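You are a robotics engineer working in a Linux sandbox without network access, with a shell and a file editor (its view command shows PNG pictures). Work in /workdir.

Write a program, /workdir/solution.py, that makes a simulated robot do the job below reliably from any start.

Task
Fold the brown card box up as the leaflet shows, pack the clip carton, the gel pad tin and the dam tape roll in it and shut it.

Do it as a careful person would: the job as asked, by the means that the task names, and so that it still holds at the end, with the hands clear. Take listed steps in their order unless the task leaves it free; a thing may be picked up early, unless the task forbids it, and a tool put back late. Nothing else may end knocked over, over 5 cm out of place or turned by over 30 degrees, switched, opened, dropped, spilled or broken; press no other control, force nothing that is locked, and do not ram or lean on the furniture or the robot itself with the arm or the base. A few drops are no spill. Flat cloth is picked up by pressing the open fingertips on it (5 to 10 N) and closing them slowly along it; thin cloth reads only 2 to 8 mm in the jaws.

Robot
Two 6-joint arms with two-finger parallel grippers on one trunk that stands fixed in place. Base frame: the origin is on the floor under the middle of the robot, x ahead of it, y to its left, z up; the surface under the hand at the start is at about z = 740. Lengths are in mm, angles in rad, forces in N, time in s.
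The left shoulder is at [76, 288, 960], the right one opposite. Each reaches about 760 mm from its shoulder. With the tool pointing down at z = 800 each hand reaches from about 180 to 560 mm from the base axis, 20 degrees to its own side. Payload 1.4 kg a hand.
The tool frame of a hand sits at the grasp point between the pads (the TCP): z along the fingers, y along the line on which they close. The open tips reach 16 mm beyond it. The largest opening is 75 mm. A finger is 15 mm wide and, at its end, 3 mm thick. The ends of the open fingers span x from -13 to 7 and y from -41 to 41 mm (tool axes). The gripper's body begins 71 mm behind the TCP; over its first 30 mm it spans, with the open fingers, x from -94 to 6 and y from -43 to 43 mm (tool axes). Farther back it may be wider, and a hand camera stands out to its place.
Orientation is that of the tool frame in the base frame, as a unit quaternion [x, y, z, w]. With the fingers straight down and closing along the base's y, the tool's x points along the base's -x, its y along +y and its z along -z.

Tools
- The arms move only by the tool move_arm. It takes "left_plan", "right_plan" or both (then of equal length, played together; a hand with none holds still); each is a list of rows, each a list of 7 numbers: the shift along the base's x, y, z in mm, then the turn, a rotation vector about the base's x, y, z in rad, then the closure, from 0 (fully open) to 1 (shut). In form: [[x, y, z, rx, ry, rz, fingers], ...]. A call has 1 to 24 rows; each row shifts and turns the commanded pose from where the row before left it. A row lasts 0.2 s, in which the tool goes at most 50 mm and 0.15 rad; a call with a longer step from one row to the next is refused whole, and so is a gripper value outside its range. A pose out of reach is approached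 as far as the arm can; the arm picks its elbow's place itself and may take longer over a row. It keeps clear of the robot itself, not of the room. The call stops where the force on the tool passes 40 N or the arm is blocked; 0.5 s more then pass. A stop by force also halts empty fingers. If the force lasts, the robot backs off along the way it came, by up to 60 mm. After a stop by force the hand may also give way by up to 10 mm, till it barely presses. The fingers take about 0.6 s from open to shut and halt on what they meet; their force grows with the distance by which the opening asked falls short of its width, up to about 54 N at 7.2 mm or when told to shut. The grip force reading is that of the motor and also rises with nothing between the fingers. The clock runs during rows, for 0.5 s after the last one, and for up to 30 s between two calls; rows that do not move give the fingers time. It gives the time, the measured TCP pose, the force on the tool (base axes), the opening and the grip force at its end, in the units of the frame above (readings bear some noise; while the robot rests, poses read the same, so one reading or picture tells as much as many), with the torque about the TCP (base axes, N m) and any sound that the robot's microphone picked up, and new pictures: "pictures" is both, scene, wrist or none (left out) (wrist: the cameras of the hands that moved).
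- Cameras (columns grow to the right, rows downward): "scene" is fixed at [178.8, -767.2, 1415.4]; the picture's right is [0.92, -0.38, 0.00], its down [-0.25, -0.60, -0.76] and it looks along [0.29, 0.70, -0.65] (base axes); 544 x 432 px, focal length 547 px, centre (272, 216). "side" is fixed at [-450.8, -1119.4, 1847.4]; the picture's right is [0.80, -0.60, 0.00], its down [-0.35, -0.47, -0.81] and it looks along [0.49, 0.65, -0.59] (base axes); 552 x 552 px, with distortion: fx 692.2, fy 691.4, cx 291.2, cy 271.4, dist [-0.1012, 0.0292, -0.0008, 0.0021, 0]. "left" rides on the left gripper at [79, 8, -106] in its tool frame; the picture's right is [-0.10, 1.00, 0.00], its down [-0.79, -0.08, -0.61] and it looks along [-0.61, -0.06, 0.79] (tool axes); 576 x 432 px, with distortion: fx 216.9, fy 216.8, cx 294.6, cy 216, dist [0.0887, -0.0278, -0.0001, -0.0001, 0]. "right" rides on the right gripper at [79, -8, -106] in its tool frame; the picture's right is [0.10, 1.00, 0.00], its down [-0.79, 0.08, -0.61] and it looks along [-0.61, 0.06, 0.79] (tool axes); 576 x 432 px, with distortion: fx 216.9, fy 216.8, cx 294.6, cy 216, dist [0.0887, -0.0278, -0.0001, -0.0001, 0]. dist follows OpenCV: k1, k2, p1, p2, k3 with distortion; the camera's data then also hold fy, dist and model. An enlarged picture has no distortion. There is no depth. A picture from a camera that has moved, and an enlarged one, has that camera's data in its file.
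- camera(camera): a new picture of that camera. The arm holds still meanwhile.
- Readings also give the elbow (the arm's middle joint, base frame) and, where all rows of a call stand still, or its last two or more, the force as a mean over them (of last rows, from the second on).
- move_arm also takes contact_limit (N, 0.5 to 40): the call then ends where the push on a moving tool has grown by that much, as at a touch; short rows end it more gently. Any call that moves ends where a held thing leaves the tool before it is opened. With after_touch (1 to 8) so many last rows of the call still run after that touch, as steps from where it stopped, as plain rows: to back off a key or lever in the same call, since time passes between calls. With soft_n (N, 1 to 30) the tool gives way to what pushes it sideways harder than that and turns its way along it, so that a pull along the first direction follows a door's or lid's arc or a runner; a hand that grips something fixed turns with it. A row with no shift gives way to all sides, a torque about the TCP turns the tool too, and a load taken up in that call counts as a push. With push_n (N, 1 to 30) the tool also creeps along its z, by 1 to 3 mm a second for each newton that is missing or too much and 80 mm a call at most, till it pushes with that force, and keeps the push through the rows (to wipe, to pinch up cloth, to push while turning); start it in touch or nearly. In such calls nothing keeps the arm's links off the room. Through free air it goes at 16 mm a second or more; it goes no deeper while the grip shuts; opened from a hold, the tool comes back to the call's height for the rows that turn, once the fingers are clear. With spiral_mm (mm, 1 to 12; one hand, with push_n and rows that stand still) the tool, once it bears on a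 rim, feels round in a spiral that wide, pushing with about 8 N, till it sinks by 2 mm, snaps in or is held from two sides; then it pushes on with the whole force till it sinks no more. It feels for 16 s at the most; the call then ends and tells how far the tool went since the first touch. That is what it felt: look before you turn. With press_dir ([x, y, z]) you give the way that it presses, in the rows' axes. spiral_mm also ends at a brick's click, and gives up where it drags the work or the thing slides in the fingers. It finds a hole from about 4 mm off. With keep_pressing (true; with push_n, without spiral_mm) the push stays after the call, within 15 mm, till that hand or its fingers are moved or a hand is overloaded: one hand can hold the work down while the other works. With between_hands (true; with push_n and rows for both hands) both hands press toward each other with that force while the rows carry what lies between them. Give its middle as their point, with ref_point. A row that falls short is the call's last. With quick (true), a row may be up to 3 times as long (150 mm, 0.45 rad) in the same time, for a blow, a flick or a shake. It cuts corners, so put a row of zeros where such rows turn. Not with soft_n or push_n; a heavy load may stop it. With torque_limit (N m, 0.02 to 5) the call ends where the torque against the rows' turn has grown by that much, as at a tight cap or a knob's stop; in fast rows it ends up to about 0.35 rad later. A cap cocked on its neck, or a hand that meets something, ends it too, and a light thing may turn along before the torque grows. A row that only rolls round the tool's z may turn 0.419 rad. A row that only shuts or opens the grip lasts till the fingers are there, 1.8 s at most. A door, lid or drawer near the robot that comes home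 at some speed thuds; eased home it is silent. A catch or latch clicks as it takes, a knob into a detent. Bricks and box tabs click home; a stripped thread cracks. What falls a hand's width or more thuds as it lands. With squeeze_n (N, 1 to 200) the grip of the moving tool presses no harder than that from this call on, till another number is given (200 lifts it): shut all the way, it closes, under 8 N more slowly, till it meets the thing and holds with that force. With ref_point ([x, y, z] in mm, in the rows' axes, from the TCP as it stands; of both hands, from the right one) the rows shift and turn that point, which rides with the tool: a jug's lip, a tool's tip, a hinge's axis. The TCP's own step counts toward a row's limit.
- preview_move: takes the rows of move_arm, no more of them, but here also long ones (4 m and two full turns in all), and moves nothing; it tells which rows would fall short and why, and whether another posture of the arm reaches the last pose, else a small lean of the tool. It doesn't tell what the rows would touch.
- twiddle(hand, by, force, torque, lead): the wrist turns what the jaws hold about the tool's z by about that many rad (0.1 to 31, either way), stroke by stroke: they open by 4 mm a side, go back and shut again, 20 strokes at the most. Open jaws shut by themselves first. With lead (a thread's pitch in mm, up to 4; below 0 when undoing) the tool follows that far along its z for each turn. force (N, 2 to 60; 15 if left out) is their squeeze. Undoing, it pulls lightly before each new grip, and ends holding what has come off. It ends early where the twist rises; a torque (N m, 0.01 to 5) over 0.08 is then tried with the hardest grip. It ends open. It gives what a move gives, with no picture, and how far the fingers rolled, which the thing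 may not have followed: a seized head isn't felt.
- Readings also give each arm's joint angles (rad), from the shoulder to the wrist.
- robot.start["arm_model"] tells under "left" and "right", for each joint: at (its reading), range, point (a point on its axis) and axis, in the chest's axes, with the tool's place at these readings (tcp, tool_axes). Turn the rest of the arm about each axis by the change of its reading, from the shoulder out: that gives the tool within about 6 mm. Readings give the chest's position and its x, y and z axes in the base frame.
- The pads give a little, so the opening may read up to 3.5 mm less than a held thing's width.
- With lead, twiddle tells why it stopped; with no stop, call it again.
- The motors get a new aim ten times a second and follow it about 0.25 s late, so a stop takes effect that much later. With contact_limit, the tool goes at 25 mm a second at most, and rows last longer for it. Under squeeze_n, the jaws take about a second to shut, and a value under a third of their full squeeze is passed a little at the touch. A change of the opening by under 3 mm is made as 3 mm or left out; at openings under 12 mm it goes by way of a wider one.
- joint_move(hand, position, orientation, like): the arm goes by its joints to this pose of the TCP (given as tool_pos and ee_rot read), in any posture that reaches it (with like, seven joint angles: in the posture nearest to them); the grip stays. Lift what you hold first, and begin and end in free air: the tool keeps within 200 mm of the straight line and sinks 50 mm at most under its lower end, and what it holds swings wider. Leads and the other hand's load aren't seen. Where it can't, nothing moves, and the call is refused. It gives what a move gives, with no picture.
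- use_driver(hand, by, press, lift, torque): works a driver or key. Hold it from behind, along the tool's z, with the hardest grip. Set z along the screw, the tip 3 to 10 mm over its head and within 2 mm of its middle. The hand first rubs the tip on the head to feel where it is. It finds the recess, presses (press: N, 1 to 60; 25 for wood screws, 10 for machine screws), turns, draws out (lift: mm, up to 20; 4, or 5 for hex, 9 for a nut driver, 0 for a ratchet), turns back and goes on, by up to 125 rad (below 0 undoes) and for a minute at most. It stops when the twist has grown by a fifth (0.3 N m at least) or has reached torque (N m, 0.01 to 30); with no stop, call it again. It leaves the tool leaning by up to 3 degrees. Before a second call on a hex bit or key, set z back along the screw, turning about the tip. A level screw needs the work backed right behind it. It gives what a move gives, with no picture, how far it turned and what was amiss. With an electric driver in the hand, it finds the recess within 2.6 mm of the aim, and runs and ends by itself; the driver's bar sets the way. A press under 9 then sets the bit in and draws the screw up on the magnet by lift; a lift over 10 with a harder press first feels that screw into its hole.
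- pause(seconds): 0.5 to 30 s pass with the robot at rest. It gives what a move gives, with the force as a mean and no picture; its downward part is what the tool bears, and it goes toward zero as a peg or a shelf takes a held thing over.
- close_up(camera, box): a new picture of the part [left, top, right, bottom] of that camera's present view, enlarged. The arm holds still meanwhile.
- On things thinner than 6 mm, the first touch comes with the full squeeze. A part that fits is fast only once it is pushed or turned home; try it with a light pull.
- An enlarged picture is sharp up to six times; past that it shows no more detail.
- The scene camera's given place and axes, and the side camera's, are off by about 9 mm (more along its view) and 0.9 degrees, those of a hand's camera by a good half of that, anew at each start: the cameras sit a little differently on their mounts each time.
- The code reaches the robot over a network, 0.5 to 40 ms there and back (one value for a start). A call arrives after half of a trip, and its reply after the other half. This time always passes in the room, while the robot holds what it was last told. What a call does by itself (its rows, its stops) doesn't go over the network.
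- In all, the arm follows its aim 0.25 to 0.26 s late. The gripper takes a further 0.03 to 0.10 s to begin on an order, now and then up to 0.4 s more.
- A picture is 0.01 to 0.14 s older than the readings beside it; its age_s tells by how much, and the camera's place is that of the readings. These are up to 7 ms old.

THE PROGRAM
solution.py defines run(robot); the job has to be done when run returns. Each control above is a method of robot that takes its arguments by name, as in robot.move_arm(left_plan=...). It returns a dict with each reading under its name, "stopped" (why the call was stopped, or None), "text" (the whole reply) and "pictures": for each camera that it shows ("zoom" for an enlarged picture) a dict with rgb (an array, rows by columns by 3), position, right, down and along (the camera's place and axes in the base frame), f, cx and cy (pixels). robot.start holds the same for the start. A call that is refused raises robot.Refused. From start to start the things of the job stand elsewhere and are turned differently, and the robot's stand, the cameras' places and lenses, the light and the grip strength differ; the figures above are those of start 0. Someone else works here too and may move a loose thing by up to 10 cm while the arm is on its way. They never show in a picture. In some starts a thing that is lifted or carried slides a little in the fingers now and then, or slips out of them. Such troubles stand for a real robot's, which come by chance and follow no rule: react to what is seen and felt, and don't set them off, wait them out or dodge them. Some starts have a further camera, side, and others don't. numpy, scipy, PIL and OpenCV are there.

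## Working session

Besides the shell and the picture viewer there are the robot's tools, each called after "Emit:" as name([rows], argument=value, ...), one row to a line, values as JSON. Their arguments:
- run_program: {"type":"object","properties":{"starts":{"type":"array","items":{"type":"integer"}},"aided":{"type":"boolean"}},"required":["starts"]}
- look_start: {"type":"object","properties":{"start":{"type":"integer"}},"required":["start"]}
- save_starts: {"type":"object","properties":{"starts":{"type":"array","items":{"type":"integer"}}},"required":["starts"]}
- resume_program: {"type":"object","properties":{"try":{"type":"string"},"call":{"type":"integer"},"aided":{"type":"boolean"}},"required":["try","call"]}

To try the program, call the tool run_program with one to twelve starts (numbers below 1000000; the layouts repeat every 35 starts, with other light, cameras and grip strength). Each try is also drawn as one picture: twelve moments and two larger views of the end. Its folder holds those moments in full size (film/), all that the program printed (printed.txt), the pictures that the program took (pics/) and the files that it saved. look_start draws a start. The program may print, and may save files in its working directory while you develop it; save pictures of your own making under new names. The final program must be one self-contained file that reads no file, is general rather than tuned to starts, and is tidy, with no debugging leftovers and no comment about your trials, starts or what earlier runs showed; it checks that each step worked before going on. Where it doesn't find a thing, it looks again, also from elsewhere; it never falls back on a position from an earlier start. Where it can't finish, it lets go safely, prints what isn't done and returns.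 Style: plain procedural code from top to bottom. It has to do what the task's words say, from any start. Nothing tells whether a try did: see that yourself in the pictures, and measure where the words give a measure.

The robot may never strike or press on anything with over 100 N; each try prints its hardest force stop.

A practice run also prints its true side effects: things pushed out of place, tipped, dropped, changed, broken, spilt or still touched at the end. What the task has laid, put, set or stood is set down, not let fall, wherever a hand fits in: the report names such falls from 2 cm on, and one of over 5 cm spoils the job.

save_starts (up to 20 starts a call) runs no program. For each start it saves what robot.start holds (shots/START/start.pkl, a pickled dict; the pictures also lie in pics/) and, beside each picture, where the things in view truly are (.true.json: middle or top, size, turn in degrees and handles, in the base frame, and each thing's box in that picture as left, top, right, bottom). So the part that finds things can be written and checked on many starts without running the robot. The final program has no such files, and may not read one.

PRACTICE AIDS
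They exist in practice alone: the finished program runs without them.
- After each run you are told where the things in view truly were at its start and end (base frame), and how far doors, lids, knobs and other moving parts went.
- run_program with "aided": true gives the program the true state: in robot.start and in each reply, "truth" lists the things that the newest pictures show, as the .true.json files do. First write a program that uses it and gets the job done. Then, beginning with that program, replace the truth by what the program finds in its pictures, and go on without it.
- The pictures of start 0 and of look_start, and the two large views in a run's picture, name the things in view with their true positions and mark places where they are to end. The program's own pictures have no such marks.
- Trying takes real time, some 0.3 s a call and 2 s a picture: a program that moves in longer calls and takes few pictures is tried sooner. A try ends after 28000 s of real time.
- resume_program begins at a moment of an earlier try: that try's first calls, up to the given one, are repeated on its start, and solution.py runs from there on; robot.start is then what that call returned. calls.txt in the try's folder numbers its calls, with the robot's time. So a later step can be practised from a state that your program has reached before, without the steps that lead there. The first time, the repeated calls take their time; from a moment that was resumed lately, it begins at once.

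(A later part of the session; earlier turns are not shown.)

```bash
cd /workdir && cat q1.py q2.py
```

```text
import cv2
import numpy as np
from scipy.ndimage import map_coordinates
from scipy.optimize import least_squares
from scipy.spatial.transform import Rotation

HANDS = ('left', 'right')
SIDE = {'left': 1, 'right': -1}
OTHER = {'left': 'right', 'right': 'left'}
TABLE = 740.0
UP = np.array([0, 0, 1.0])
DOWN = np.diag([-1.0, 1, -1])
TIP = np.array([0, 0, 16.0])
S = {}  # what the program knows: readings, aims, calibration, the box and the things


class Trouble(Exception):
    """A step can't be done or didn't work."""


# ---------------------------------------------------------------- geometry

def vec(*v):
    return np.array(v, float)


def unit(v):
    return np.asarray(v, float) / np.linalg.norm(v)


def rot(v):
    return cv2.Rodrigues(np.asarray(v, float))[0]


def about(axis, degrees):
    return rot(np.radians(degrees) * np.asarray(axis, float))


def rotvec(R):
    return Rotation.from_matrix(R).as_rotvec()


def wrap(degrees):
    return (degrees + 180) % 360 - 180


def heading(v):
    return np.degrees(np.arctan2(v[1], v[0]))


def frame(z, y):
    """Tool axes with the fingers along z, closing along y as nearly as can be."""
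    z = unit(z)
    x = unit(np.cross(y, z))
    return np.column_stack([x, np.cross(z, x), z])


# ---------------------------------------------------------------- the arms' kinematics

FLANGE = np.array([[0, 0, 1.0], [0, 1, 0], [-1, 0, 0]])
LOW = vec(-2.6, -1.536, 0.035, -1.536, -1.536, -2.059)
HIGH = vec(2.6, 2.059, 3.054, 1.536, 1.536, 2.059)
WEIGHTS = vec(0, 14.4, 9.6, 4.5, 3.5, 7.4)  # N, of the link after each joint
FLEX = vec(0.6, 0.6, 1.1, 8, 14, 8) / 1000  # rad per N m that a joint gives way unseen by its reading


def forward(hand, q):
    """The TCP's place and axes for joint angles q, with a point and the axis of each joint."""
    R = rot([0, 0, q[0]])
    p = vec(60, 300 * SIDE[hand], 960)
    points, axes = [p], [UP]
    p = p + 20 * R[:, 0]
    for angle, link in ((q[1], [0, 0, 264]), (q[2] - np.pi / 2, [245, 0, 60]), (q[3], [74, 0, 0])):
        points.append(p)
        axes.append(R[:, 1])
        R = R @ rot([0, angle, 0])
        p = p + R @ link
    R = R @ rot([0, 0, q[4]])
    points += [p, p]
    axes += [R[:, 2], R[:, 0]]
    R = R @ rot([q[5], 0, 0]) @ FLANGE
    return p + 166.3 * R[:, 2] + 44 * R[:, 0], R, np.array(points), np.array(axes)


def inverse(hand, p, R):
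    """Joint angles for a pose of the TCP, or None beyond the arm's length."""
    wrist = p - 166.3 * R[:, 2] - 44 * R[:, 0] - [60, 300 * SIDE[hand], 960]
    swing = np.arctan2(wrist[1], wrist[0])
    M = rot([0, 0, -swing]) @ R @ FLANGE.T
    pitch = np.arctan2(-M[2, 0], M[0, 0])
    out = np.hypot(wrist[0], wrist[1]) - 20 - 74 * np.cos(pitch)
    up = wrist[2] + 74 * np.sin(pitch)
    span, upper, fore = np.hypot(out, up), 264, 252.24
    if not 30 < span < upper + fore - 0.5:
        return None
    a = np.arctan2(up, out) + np.arccos((upper ** 2 + span ** 2 - fore ** 2) / (2 * upper * span))
    b = np.arctan2(up - upper * np.sin(a), out - upper * np.cos(a)) - np.arctan2(60, 245)
    return vec(swing, np.pi / 2 - a, a - b, pitch + b, np.arcsin(np.clip(M[1, 0], -1, 1)), np.arctan2(-M[1, 2], M[1, 1]))


def torques(hand, q, force, at):
    """The joints' torques (N m) from the arm's weight, and those that press with a force at the tool's point `at`."""
    p, R, points, axes = forward(hand, q)
    middles = np.vstack([points[0], (points[1:4] + points[2:5]) / 2, points[4] + 20 * R[:, 2], p + R @ [-30, 0, -100]])
    moments = np.cumsum((WEIGHTS[:, None] * middles)[::-1], 0)[::-1] - np.cumsum(WEIGHTS[::-1])[::-1, None] * points
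    return (axes[:, 1] * moments[:, 0] - axes[:, 0] * moments[:, 1]) / 1000, np.cross(axes, p + R @ at - points) @ force / 1000


def mount(hand, cal):
    """The turn and the shift by which the arm's foot is off its given place."""
    foot, tilt = vec(60, 300 * SIDE[hand], 960), rot([cal[9], cal[10] - 0.013, 0])
    return tilt, foot + cal[6:9] - tilt @ foot


def joints_for(hand, p, R):
    """The joint readings at which the TCP truly has this pose."""
    tilt, shift = mount(hand, S['cal'][hand])
    q = inverse(hand, tilt.T @ (p - shift), tilt.T @ R)
    return None if q is None else q - S['cal'][hand][:6] - FLEX * torques(hand, q, np.zeros(3), TIP)[0]


def margin(hand, p, R):
    """How far (rad) a pose of the TCP keeps from the joints' ends and from the stretched arm."""
    q = joints_for(hand, p, R)
    return -1.0 if q is None else min((q - LOW).min(), (HIGH - q).min(), q[2] - 0.5)


def read_pose(hand, reply=None):
    reply = reply or S['reply']
    return np.array(reply[hand + '_tool_pos'], float), Rotation.from_quat(reply[hand + '_ee_rot']).as_matrix()


def read_joints(hand, reply=None):
    a, s = (reply or S['reply'])[hand + '_joint angles'], SIDE[hand]
    q = inverse(hand, *read_pose(hand, reply))
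    return vec(-s * a[0], a[1], a[3], a[4], s * (a[5] - np.pi / 2), -s * a[6]) if q is None else q


def true_pose(hand, q=None, cal=None, force=np.zeros(3), at=TIP):
    """Where the TCP truly is at the joint readings q."""
    cal = S['cal'][hand] if cal is None else cal
    q = (read_joints(hand) if q is None else q) + cal[:6]
    weight, press = torques(hand, q, force, at)
    (p, R), (tilt, shift) = forward(hand, q + FLEX * (weight - press / 2))[:2], mount(hand, cal)
    return tilt @ p + shift, tilt @ R


def place_of(hand, at=TIP):
    p, R = true_pose(hand, force=S['arm'][hand]['force'], at=S['arm'][hand]['at'])
    return p + R @ at


# ---------------------------------------------------------------- motion

STIFF = vec(80, 80, 80, 10, 10, 10)  # N m per rad
LAG = np.array([[-5, -17, -19, -15, -13, -10], [6, 19, 13, 13, 14, 12]]) / 1000  # rad by which each joint trails, either way


def way(p=None, R=None, grip=None, force=None, at=None, seconds=0):
    """A way point: the tool's point `at` goes to p and presses with `force`; what is left out stays."""
    return dict(p=p, R=R, grip=grip, force=force, at=at, seconds=seconds)


def adopt(hand):
    """Take the arm's present pose as its aim."""
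    arm = S['arm'][hand]
    arm['sent'] = read_pose(hand)
    arm['p'], arm['R'] = true_pose(hand)
    arm['force'], arm['sense'] = np.zeros(3), np.zeros(6)


def resync(hand):
    """Make sure of what the arm is commanded to, after a call that fell short. The hand must be in free air."""
    p, R = read_pose(hand)
    S['reply'] = S['robot'].joint_move(hand=hand, position=p.tolist(), orientation=Rotation.from_matrix(R).as_quat().tolist())
    adopt(hand)
    S['arm'][hand].update(sent=(p, R), lag=LAG)


def sample(ways, speed, turn):
    """Cut way points into states 0.2 s apart, as many for each hand."""
    now = {h: {k: S['arm'][h][k] for k in ('p', 'R', 'grip', 'force', 'at')} for h in ways}
    path = {h: [] for h in ways}
    for i in range(max(map(len, ways.values()))):
        legs, seconds = {}, 0.2
        for h in ways:
            w = ways[h][i] if i < len(ways[h]) else way()
            a = now[h]
            b = {k: a[k] if w[k] is None else np.asarray(w[k], float) for k in ('R', 'grip', 'force', 'at')}
            first = a['p'] + a['R'] @ b['at']
            last = first if w['p'] is None else np.asarray(w['p'], float)
            b['p'] = last - b['R'] @ b['at']
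            twist = rotvec(b['R'] @ a['R'].T)
            seconds = max(seconds, w['seconds'], np.linalg.norm(last - first) / speed, np.linalg.norm(b['p'] - a['p']) / 200,
                          np.linalg.norm(twist) / turn, np.linalg.norm(b['force'] - a['force']) / 30)
            legs[h], now[h] = (a, b, first, last, twist), b
        count = int(np.ceil(seconds * 5 - 1e-6))
        for h, (a, b, first, last, twist) in legs.items():
            for u in np.arange(1, count + 1) / count:
                R = rot(twist * u) @ a['R']
                path[h].append(dict(p=first + (last - first) * u - R @ b['at'], R=R, at=b['at'],
                                    grip=float(a['grip'] + (b['grip'] - a['grip']) * u),
                                    force=a['force'] + (b['force'] - a['force']) * u))
    return path


def friction(hand, q):
    """By what factor each joint's friction exceeds its usual value: the shoulder's grows with its load."""
    return vec(1, 0.28 + abs(torques(hand, q, np.zeros(3), TIP)[0][1]) / 10, 1, 1, 1, 1)


def aims(hand, path):
    """Poses to command so that the soft arm follows the path: friction and the wanted force are fed forward."""
    arm = S['arm'][hand]
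    before, sense, lag, out = joints_for(hand, arm['p'], arm['R']), arm['sense'], arm['lag'], []
    for state in path:
        q = joints_for(hand, state['p'], state['R'])
        if q is None or (q < LOW).any() or (q > HIGH).any():
            raise Trouble(f'the {hand} hand does not reach {np.round(state["p"])}')
        step, before = q - (q if before is None else before), q
        sense, lag = np.clip(sense + step / 0.002, -1, 1), LAG + (lag - LAG) * np.exp(-np.abs(step) / 0.25)
        press = torques(hand, q, state['force'], state['at'])[1]
        aim = np.clip(q + (lag[0] + (lag[1] - lag[0]) * (sense + 1) / 2) * friction(hand, q) + press * (FLEX / 2 + 1 / STIFF), LOW, HIGH)
        out.append(dict(state, sense=sense, lag=lag, sent=forward(hand, aim)[:2]))
    return out


def move(ways, speed=200, turn=0.65, hold=2, slipping=0, **options):
    """Run way points, given by hand. Where card is meant to slip between the fingers, the move goes on after so many stops for that."""
    ways = {h: w if isinstance(w, list) else [w] for h, w in ways.items()}
    plan = {h: aims(h, path) for h, path in sample(ways, speed, turn).items()}
    sent = {h: S['arm'][h]['sent'] for h in plan}
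    rows = []
    for i in range(len(next(iter(plan.values())))):
        step = {h: np.r_[plan[h][i]['sent'][0] - sent[h][0], rotvec(plan[h][i]['sent'][1] @ sent[h][1].T)] for h in plan}
        parts = int(max(max(np.linalg.norm(d[:3]) / 49, np.linalg.norm(d[3:]) / 0.148) for d in step.values())) + 1
        rows += [{h: [*map(float, step[h] / parts), plan[h][i]['grip']] for h in plan}] * parts
        sent = {h: plan[h][i]['sent'] for h in plan}
    rows += [{h: [0.0] * 6 + [plan[h][-1]['grip']] for h in plan}] * hold
    pictures = options.pop('pictures', None)
    for i in range(0, len(rows), 24):
        if pictures and i + 24 >= len(rows):
            options['pictures'] = pictures
        reply = S['reply'] = S['robot'].move_arm(**{h + '_plan': [r[h] for r in rows[i:i + 24]] for h in plan}, **options)
        S['clicks'] += reply['text'].count('click')
        if reply['stopped'] or 'short by' in reply['text']:
            kept = {h: way(arm['p'] + arm['R'] @ arm['at'], arm['R'], force=arm['force']) for h, arm in S['arm'].items()}
            for h in HANDS if reply['stopped'] else plan:
                adopt(h)
            for h in plan:
                S['arm'][h]['grip'] = rows[i][h][6]
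            if slipping and 'left the tool' in str(reply['stopped']):
                return move(kept | ways, speed=speed, turn=turn, hold=hold, slipping=slipping - 1, **options)
            raise Trouble(f'a move was cut short ({reply["stopped"] or "out of reach"})')
    for h in plan:
        S['arm'][h].update(plan[h][-1])


def settle(*hands, within=1.0):
    """Bring hands that touch nothing nearer to their aims, learning how far each joint trails here."""
    for _ in range(4):
        off = [h for h in hands if np.linalg.norm(place_of(h) - S['arm'][h]['p'] - S['arm'][h]['R'] @ TIP) > within]
        for h in hands:
            arm, q = S['arm'][h], read_joints(h)
            trail, miss = (inverse(h, *arm['sent']) - q) / friction(h, q), joints_for(h, arm['p'], arm['R']) - q
            arm['lag'] = np.where([arm['sense'] < -0.9, arm['sense'] > 0.9], np.clip(trail, LAG - 0.015, LAG + 0.015), arm['lag'])
            if h in off:
                arm['sense'] = np.where(np.abs(miss) > vec(1, 1, 1, 2, 2, 8) / 1000, np.sign(miss), arm['sense'])
        if not off:
            break
        move({h: way() for h in off})


def begin(robot):
    S.clear()
    S.update(robot=robot, reply=robot.start, cal={h: np.zeros(17) for h in HANDS}, views=[], spots=[], tips={h: [] for h in HANDS}, busy=set(), things={},
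             clicks=0, locked=False)
    S['arm'] = {h: dict(grip=0.0, at=TIP, lag=LAG) for h in HANDS}
    for h in HANDS:
        adopt(h)


# ---------------------------------------------------------------- the blank

def mirrored(outline):
    return [(-x, y) for x, y in outline[::-1]]


def whole(half):
    return half + mirrored(half)


def blank_panels():
    """Each panel's parent, a point and the axis of its crease, and its outline when flat (x to the right, y to the lid)."""
    panels = {
        'base': (None, None, None, whole([(86.5, -69), (86.5, 69)])),
        'front wall': ('base', (0, -69), (-1, 0), whole([(88, -118), (88, -69)])),
        'wall top': ('front wall', (0, -118), (-1, 0), whole([(84.3, -125), (84.3, -118)])),
        'inner wall': ('wall top', (0, -125), (-1, 0),
                       whole([(31, -172.2), (31, -175.2), (65, -175.2), (65, -172.2), (81, -172.2), (81, -125)])),
        'back wall': ('base', (0, 69), (1, 0), whole([(86.7, 69), (86.7, 118.3)])),
        'lid': ('back wall', (0, 118.3), (1, 0), whole([(82, 118.3), (82, 246.2)])),
        'lid flap': ('lid', (0, 246.2), (1, 0), whole([(77, 246.2), (65.5, 288)]))}
    for s, name, turn in ((1, 'right', list), (-1, 'left', mirrored)):
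        panels[name + ' side'] = ('base', (86.5 * s, 0), (0, -s), turn([(86.5, -66.8), (136, -66.8), (136, 66.8), (86.5, 66.8)]))
        panels[name + ' front ear'] = (name + ' side', (0, -65.6), (-1, 0),
                                       turn([(90, -65.6), (90, -125.5), (124.5, -125.5), (134, -105.5), (134, -65.6)]))
        panels[name + ' back ear'] = (name + ' side', (0, 65.7), (1, 0),
                                      turn([(90, 65.7), (134, 65.7), (134, 102.5), (124.5, 123), (90, 123)]))
        panels[name + ' lid wing'] = ('lid', (82 * s, 0), (0, -s),
                                      turn([(82, 125.5), (89, 127), (99, 133), (108, 144), (117, 159), (123.5, 170.5), (123.5, 225), (82, 240.9)]))
    return panels


def within(outline, x, y):
    outline = np.asarray(outline, float)
    inside = np.zeros(np.shape(x), bool)
    for (x0, y0), (x1, y1) in zip(outline, np.roll(outline, -1, 0)):
        if y0 != y1:
            inside ^= ((y0 > y) != (y1 > y)) & (x < x0 + (y - y0) * (x1 - x0) / (y1 - y0))
    return inside


def edge_points():
    """Points along the panels' edges: panel, place, outward direction, and whether the edge is a crease."""
    slot = [(29.3, -65.2), (29.3, -60.3), (66, -60.3), (66, -65.2)]
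    rows = []
    for i, outline in [*enumerate(p[3] for p in PANELS.values()), (0, slot), (0, mirrored(slot))]:
        outline = np.array(outline, float)
        for a, b in zip(outline, np.roll(outline, -1, 0)):
            count, along = int(np.linalg.norm(b - a) / 4), unit(b - a)
            rows += [[i, *(a + (b - a) * (k + 0.5) / count), along[1], -along[0]] for k in range(count)]
    rows = np.array(rows)
    beyond = (rows[:, 1:3] + 0.4 * rows[:, 3:5]).T
    crease = np.any([within(p[3], *beyond) & (rows[:, 0] != i) for i, p in enumerate(PANELS.values())], 0)
    return rows[:, 0].astype(int), rows[:, 1:3], rows[:, 3:5], crease


PANELS = blank_panels()
INDEX = {name: i for i, name in enumerate(PANELS)}
EDGE_PANEL, EDGE_PLACE, EDGE_OUT, EDGE_CREASE = edge_points()


def flat_box(x, y, yaw):
    return dict(p=vec(x, y, TABLE + 1.5), R=about(UP, yaw), angles=np.zeros(len(PANELS)))  # the base's own angle is its tilt


def panel_frames(box):
    """For each panel the turn and the shift that take its flat coordinates to the base frame."""
    tilt, crease = about([-1, 0, 0], box['angles'][0]), vec(0, 69, 0)
    turns, shifts = [box['R'] @ tilt], [box['p'] + box['R'] @ (crease - tilt @ crease)]
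    for degrees, (parent, point, axis, _) in list(zip(box['angles'], PANELS.values()))[1:]:
        R, t = turns[INDEX[parent]], shifts[INDEX[parent]]
        fold, point = about([*axis, 0], degrees), vec(*point, 0)
        turns.append(R @ fold)
        shifts.append(t + R @ (point - fold @ point))
    return np.array(turns), np.array(shifts)


def changed(box, **angles):
    new = dict(box, angles=box['angles'].copy())
    for name, degrees in angles.items():
        new['angles'][INDEX[name.replace('_', ' ')]] = degrees
    return new


def angle(name):
    return S['box']['angles'][INDEX[name]]


def pose_on(box, name, point, R):
    """Where a point and axes of the flat blank lie on their panel."""
    turn, shift = (part[INDEX[name]] for part in panel_frames(box))
    return shift + turn @ point, turn @ R


def outline_points(box):
    """Points along all the panels' edges, as they are folded."""
    turns, shifts = panel_frames(box)
    return shifts[EDGE_PANEL] + np.einsum('nij,nj->ni', turns[EDGE_PANEL, :, :2], EDGE_PLACE)


# ---------------------------------------------------------------- cameras

def project(cam, points):
    d = (np.asarray(points, float) - cam['position']) @ cam['axes']
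    depth = np.maximum(d[..., 2], 1e-3)
    x, y = np.clip(d[..., 0] / depth, -1.9, 1.9), np.clip(d[..., 1] / depth, -1.9, 1.9)
    k1, k2, p1, p2, k3 = cam['dist']
    r2 = np.minimum(x * x + y * y, cam['r2'])
    scale = 1 + k1 * r2 + k2 * r2 ** 2 + k3 * r2 ** 3
    x, y = x * scale + 2 * p1 * x * y + p2 * (r2 + 2 * x * x), y * scale + p1 * (r2 + 2 * y * y) + 2 * p2 * x * y
    return np.stack([x, y], -1) * cam['focal'] + cam['centre']


def camera_of(picture):
    axes = Rotation.from_matrix(np.column_stack([picture['right'], picture['down'], picture['along']])).as_matrix()
    height, width = picture['rgb'].shape[:2]
    return dict(rgb=picture['rgb'], position=np.array(picture['position'], float), axes=axes, size=vec(width, height),
                focal=vec(picture['f'], picture.get('fy') or picture['f']), centre=vec(picture['cx'], picture['cy']),
                dist=np.zeros(5) if picture.get('dist') is None else picture['dist'],
                r2=1.1 * (width ** 2 + height ** 2) / (2 * picture['f']) ** 2)


def nudged(cam, change):
    return dict(cam, position=cam['position'] + change[:3], axes=rot(change[3:6]) @ cam['axes'])


def hand_view(hand, picture):
    """A hand camera's picture with the camera in the tool's axes, and the joints' readings."""
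    cam, (p, R) = camera_of(picture), read_pose(hand)
    return dict(cam, position=R.T @ (cam['position'] - p), axes=R.T @ cam['axes'], hand=hand, joints=read_joints(hand))


def in_base(view, cal=None):
    """The camera of a hand's view, placed in the base frame by the calibration."""
    cal = S['cal'][view['hand']] if cal is None else cal
    cam, (p, R) = nudged(view, cal[11:]), true_pose(view['hand'], view['joints'], cal)
    return dict(cam, position=p + R @ cam['position'], axes=R @ cam['axes'])


def pick(image, pixels, order=1):
    return map_coordinates(image, [pixels[..., 1] - 0.5, pixels[..., 0] - 0.5], order=order, mode='nearest')


def in_picture(cam, pixels, border=4):
    return ((pixels > border) & (pixels < cam['size'] - border)).all(-1)


def brownness(rgb):
    """Red over blue: high on card, low on the table and the robot, whatever the shade."""
    rgb = cv2.GaussianBlur(rgb.astype(np.float32), (0, 0), 0.8) + 12
    return np.log(rgb[..., 0] / rgb[..., 2])


def card_mask(rgb):
    """+1 on card, -1 on bright things of other colours, 0 on dark ones."""
    brown, bright = brownness(rgb), cv2.blur(rgb.max(2), (3, 3)) > 70
    level = cv2.threshold(np.uint8(np.clip(brown[bright], -0.2, 0.8) * 200 + 40), 0, 255, cv2.THRESH_OTSU)[0] / 200 - 0.2
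    return np.where(brown > level, 1, -1).astype(np.float32) * bright


def top_view(cam, image, z, step):
    """An image of the camera laid onto the plane at height z, rows along x and columns along y."""
    x, y = np.meshgrid(np.arange(0, 950, step), np.arange(-700, 700, step), indexing='ij')
    pixels = project(cam, np.stack([x, y, np.full(x.shape, z)], -1))
    uv = np.float32(pixels - 0.5)
    return cv2.remap(image, uv[..., 0], uv[..., 1], cv2.INTER_LINEAR), in_picture(cam, pixels, 1)


def find_blank(cam):
    """The flat blank's place and turn, by its outline anywhere on the table, and how well that matches (up to 1)."""
    step, half = 4, 80
    image, seen = top_view(cam, card_mask(cam['rgb']), TABLE + 3, step)
    image = np.pad(image * seen, half)
    best = (-1,)
    for yaw in range(-180, 180, 3):
        shape = np.zeros((2 * half + 1,) * 2, np.uint8)
        for panel in PANELS.values():
            corners = np.array(panel[3]) @ about(UP, yaw)[:2, :2].T / step + half
            cv2.fillPoly(shape, [np.int32(corners[:, ::-1] * 16)], 1, shift=4)
        template = np.float32(2.0 * shape - cv2.dilate(shape, np.ones((11, 11))))
        score = cv2.matchTemplate(image, template, cv2.TM_CCORR) / np.abs(template).sum()
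        i, j = np.unravel_index(score.argmax(), score.shape)
        best = max(best, (score[i, j], i * step, j * step - 700, yaw))
    return flat_box(*best[1:]), best[0]


def flat_edges(box):
    """The cut edges on the upper face of the flat blank: points and outward directions."""
    cut = ~EDGE_CREASE
    return (np.c_[EDGE_PLACE[cut], np.full(cut.sum(), 1.5)] @ box['R'].T + box['p'],
            np.c_[EDGE_OUT[cut], np.zeros(cut.sum())] @ box['R'].T)


def align_roughly(cam, box, reach):
    """Turn the camera, by up to `reach` degrees, so that the flat blank's outline has card inside and none outside."""
    points, out = flat_edges(box)
    mask = cv2.GaussianBlur(card_mask(cam['rgb']), (0, 0), 1.5)
    pairs = np.stack([points - 6 * out, points + 6 * out])[:, ::3]
    best, turn = -1e9, np.zeros(3)
    for span in (reach, reach / 3):
        centre = turn
        for step in np.stack(np.meshgrid(*[np.linspace(-span, span, n) for n in (11, 11, 5)]), -1).reshape(-1, 3):
            pixels = project(nudged(cam, np.r_[0, 0, 0, cam['axes'] @ np.radians(centre + step)]), pairs)
            values = pick(mask, pixels, 0) * in_picture(cam, pixels).all(0)
            if (values[0] - values[1]).sum() > best:
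                best, turn = (values[0] - values[1]).sum(), centre + step
    return nudged(cam, np.r_[0, 0, 0, cam['axes'] @ np.radians(turn)])


def align(cam, box, reaches=(14, 8, 5, 3, 3)):
    """Move the camera so that the flat blank's outline lies on the picture's edges. Gives it and the count of points that fit."""
    points, out = flat_edges(box)
    rgb = cam['rgb'].astype(np.float32)
    card = cv2.GaussianBlur(rgb[..., 0] - rgb[..., 2], (0, 0), 0.7)
    robot = cv2.dilate(cv2.morphologyEx(np.uint8(rgb.max(2) < 70), cv2.MORPH_OPEN, np.ones((5, 5))), np.ones((7, 7)))
    change, fitting = np.zeros(6), 0
    for reach in reaches:
        now = nudged(cam, change)
        pixels = project(now, points)
        along = project(now, points + np.cross(UP, out)) - pixels
        normal = along[:, ::-1] * [-1, 1] / (np.linalg.norm(along, axis=1)[:, None] + 1e-9)
        offsets = np.arange(-reach - 1, reach + 1.1, 0.5)
        line = pixels[:, None] + normal[:, None] * offsets[:, None]
        profile = pick(card, line)
        drop, offsets = (profile[:, :-4] - profile[:, 4:]) * (1 - pick(robot, line[:, 2:-2], 0)), offsets[2:-2]
        k = np.clip((drop * np.exp(-0.5 * (offsets / reach) ** 2)).argmax(1), 1, len(offsets) - 2)
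        a, b, c = (drop[np.arange(len(k)), k + i] for i in (-1, 0, 1))
        found = pixels + normal * (offsets[k] + np.clip(0.25 * (a - c) / np.minimum(a - 2 * b + c, -1e-6), -0.5, 0.5))[:, None]
        ok = in_picture(cam, pixels) & (b > 12) & (a > 0) & (c > 0)
        if ok.sum() < 30:
            return cam, 0
        fit = least_squares(lambda v: np.r_[((project(nudged(cam, v), points[ok]) - found[ok]) * normal[ok]).sum(1), v / ([30] * 3 + [0.1] * 3)],
                            change, loss='cauchy', f_scale=reach / 6, x_scale=[1] * 3 + [0.005] * 3, max_nfev=15)
        change, fitting = fit.x, int((np.abs(fit.fun[:-6]) < 0.7).sum())
    return nudged(cam, change), fitting


# ---------------------------------------------------------------- calibration

TIP_MARKS = np.array([[5.5, -38.65, 14.5], [5.5, 38.65, 14.5]])  # the open fingers' corners that stand out in their camera
CAL_SPREAD = np.r_[[0.008] * 3, [0.04] * 3, [4] * 3, [0.006] * 2, [6] * 3, [0.006] * 3]  # joints' zeros, arm's foot, camera's mount


def find_tips(view):
    """The pixels of the two open fingers' ends, or None against a dark ground."""
    grey, found = view['rgb'].astype(np.float32).mean(2), []
    for mark in TIP_MARKS:
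        pixel = project(view, mark)
        along, corner = unit(pixel - project(view, mark * [0, 1.04, 0] - [0, 0, 10])), np.int32(pixel) - 32
        patch = cv2.resize(grey[corner[1]:corner[1] + 84, corner[0]:corner[0] + 64], None, fx=4, fy=4, interpolation=cv2.INTER_CUBIC)
        dark = np.percentile(patch, 4)
        labels = cv2.connectedComponents(np.uint8(patch < dark + 30))[1]
        if not labels[-1].any():
            return None
        points = np.argwhere(labels == np.bincount(labels[-1][labels[-1] > 0]).argmax())[:, ::-1]
        x, y = points[(points @ along).argmax()]
        if y < 24 or not 20 <= x < patch.shape[1] - 20:
            return None
        light = np.percentile(patch[y - 24:y + 12, x - 20:x + 20], 65)
        labels = cv2.connectedComponents(np.uint8(patch < (dark + light) / 2 + 3))[1]
        if light < dark + 55 or not labels[y, x]:
            return None
        points = np.argwhere(labels == labels[y, x])[:, ::-1]
        far = points @ along
        end = points[far > far.max() - 12].mean(0)
        found.append((end + along * (far.max() - end @ along) + 0.5) / 4 + corner)
    return np.array(found)


def calibration_errors(values):
    """Misfits of both arms' calibration and the blank's spots to all that the hand cameras have seen."""
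    cal, spots = dict(zip(HANDS, values[:34].reshape(2, 17))), values[34:].reshape(-1, 3)
    errors = [cal[h] / CAL_SPREAD for h in HANDS] + [(spots - S['spots']).ravel() / 1000]
    for view, spot, position, axes in S['views']:
        cam, box = in_base(view, cal[view['hand']]), flat_box(*spots[spot])
        errors.append((cam['position'] + 150 * cam['axes'][:, 2] - box['p'] - box['R'] @ (position + 150 * axes[:, 2])) / 0.7)
        errors.append(cv2.Rodrigues(cam['axes'] @ (box['R'] @ axes).T)[0].ravel() / 0.0025)
    for h in HANDS:
        if S['tips'][h]:
            seen = np.median([tips for _, tips in S['tips'][h]], 0)
            errors.append((project(nudged(S['tips'][h][0][0], cal[h][11:]), TIP_MARKS) - seen).ravel() / 0.3)
    return np.concatenate(errors)


def learn_from(hand, picture, rough):
    """Fit the flat blank in a hand's picture, and improve the calibration and the blank's place by it."""
    view, box = hand_view(hand, picture), S['box']
    tips = find_tips(view) if S['arm'][hand]['grip'] == 0 else None
    if tips is not None:
        S['tips'][hand].append((dict(view, rgb=None), tips))
    cam, fitting = align(align_roughly(in_base(view), box, rough), box)
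    if fitting < 110:
        return False
    S['views'].append((dict(view, rgb=None), len(S['spots']) - 1, box['R'].T @ (cam['position'] - box['p']), box['R'].T @ cam['axes']))
    recalibrate()
    return True


def recalibrate():
    values = np.r_[S['cal']['left'], S['cal']['right'], np.ravel(S['spots'])]
    steps = np.r_[CAL_SPREAD, CAL_SPREAD, np.ones(len(values) - 34)] / 100
    slopes = None
    for _ in range(4):
        errors = calibration_errors(values)
        if slopes is None:
            slopes = np.column_stack([calibration_errors(values + step) - errors for step in np.diag(steps)])
            weights = np.ones(len(errors))
        else:
            weights = (1 + (errors / 3) ** 2) ** -0.5
        values = values - steps * np.linalg.lstsq(slopes * weights[:, None], errors * weights, rcond=None)[0]
    for h, cal in zip(HANDS, values[:34].reshape(2, 17)):
        arm = S['arm'][h]
        q, S['cal'][h] = joints_for(h, arm['p'], arm['R']), cal
        arm['p'], arm['R'] = true_pose(h, q)
    S['spots'] = list(values[34:].reshape(-1, 3))
    S['box'] = flat_box(*S['spots'][-1])


def viewing_poses(hand, count):
    """Poses of the fingertips from which the hand's camera sees much of the blank, with the joints as unlike as can be."""
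    s, points = SIDE[hand], flat_edges(S['box'])[0][::4]
    lens, poses = S['lens'][hand], []
    for x, y, z, lean, pitch, roll in np.stack(np.meshgrid([310, 390, 470], [-60, 40, 140, 240], [815, 870], [-10, 20, 45], [-25, 5], [-65, -20, 25, 70]), -1).reshape(-1, 6):
        R = about([-s, 0, 0], lean) @ about([0, 1, 0], pitch) @ about(UP, roll * s) @ DOWN
        p = vec(x, y * s, z) - R @ TIP
        if margin(hand, p, R) > 0.2 and min((p + R @ [100, 0, -120])[0], (p + R @ [-44, 0, -200])[0]) > 220:
            pixels = project(dict(lens, position=p + R @ lens['position'], axes=R @ lens['axes']), points)
            clear = in_picture(lens, pixels, 10) & (pixels[:, 1] < 190 + 0.6 * np.abs(pixels[:, 0] - 290))
            poses.append((clear.mean(), p + R @ TIP, R, joints_for(hand, p, R)))
    poses = sorted(poses, key=lambda pose: -pose[0])[:max(40, len(poses) // 3)]
    chosen = poses[:1]
    while len(chosen) < count:
        chosen.append(max(poses, key=lambda pose: min(np.linalg.norm(pose[3] - c[3]) for c in chosen)))
    return [pose[1:3] for pose in chosen]
```

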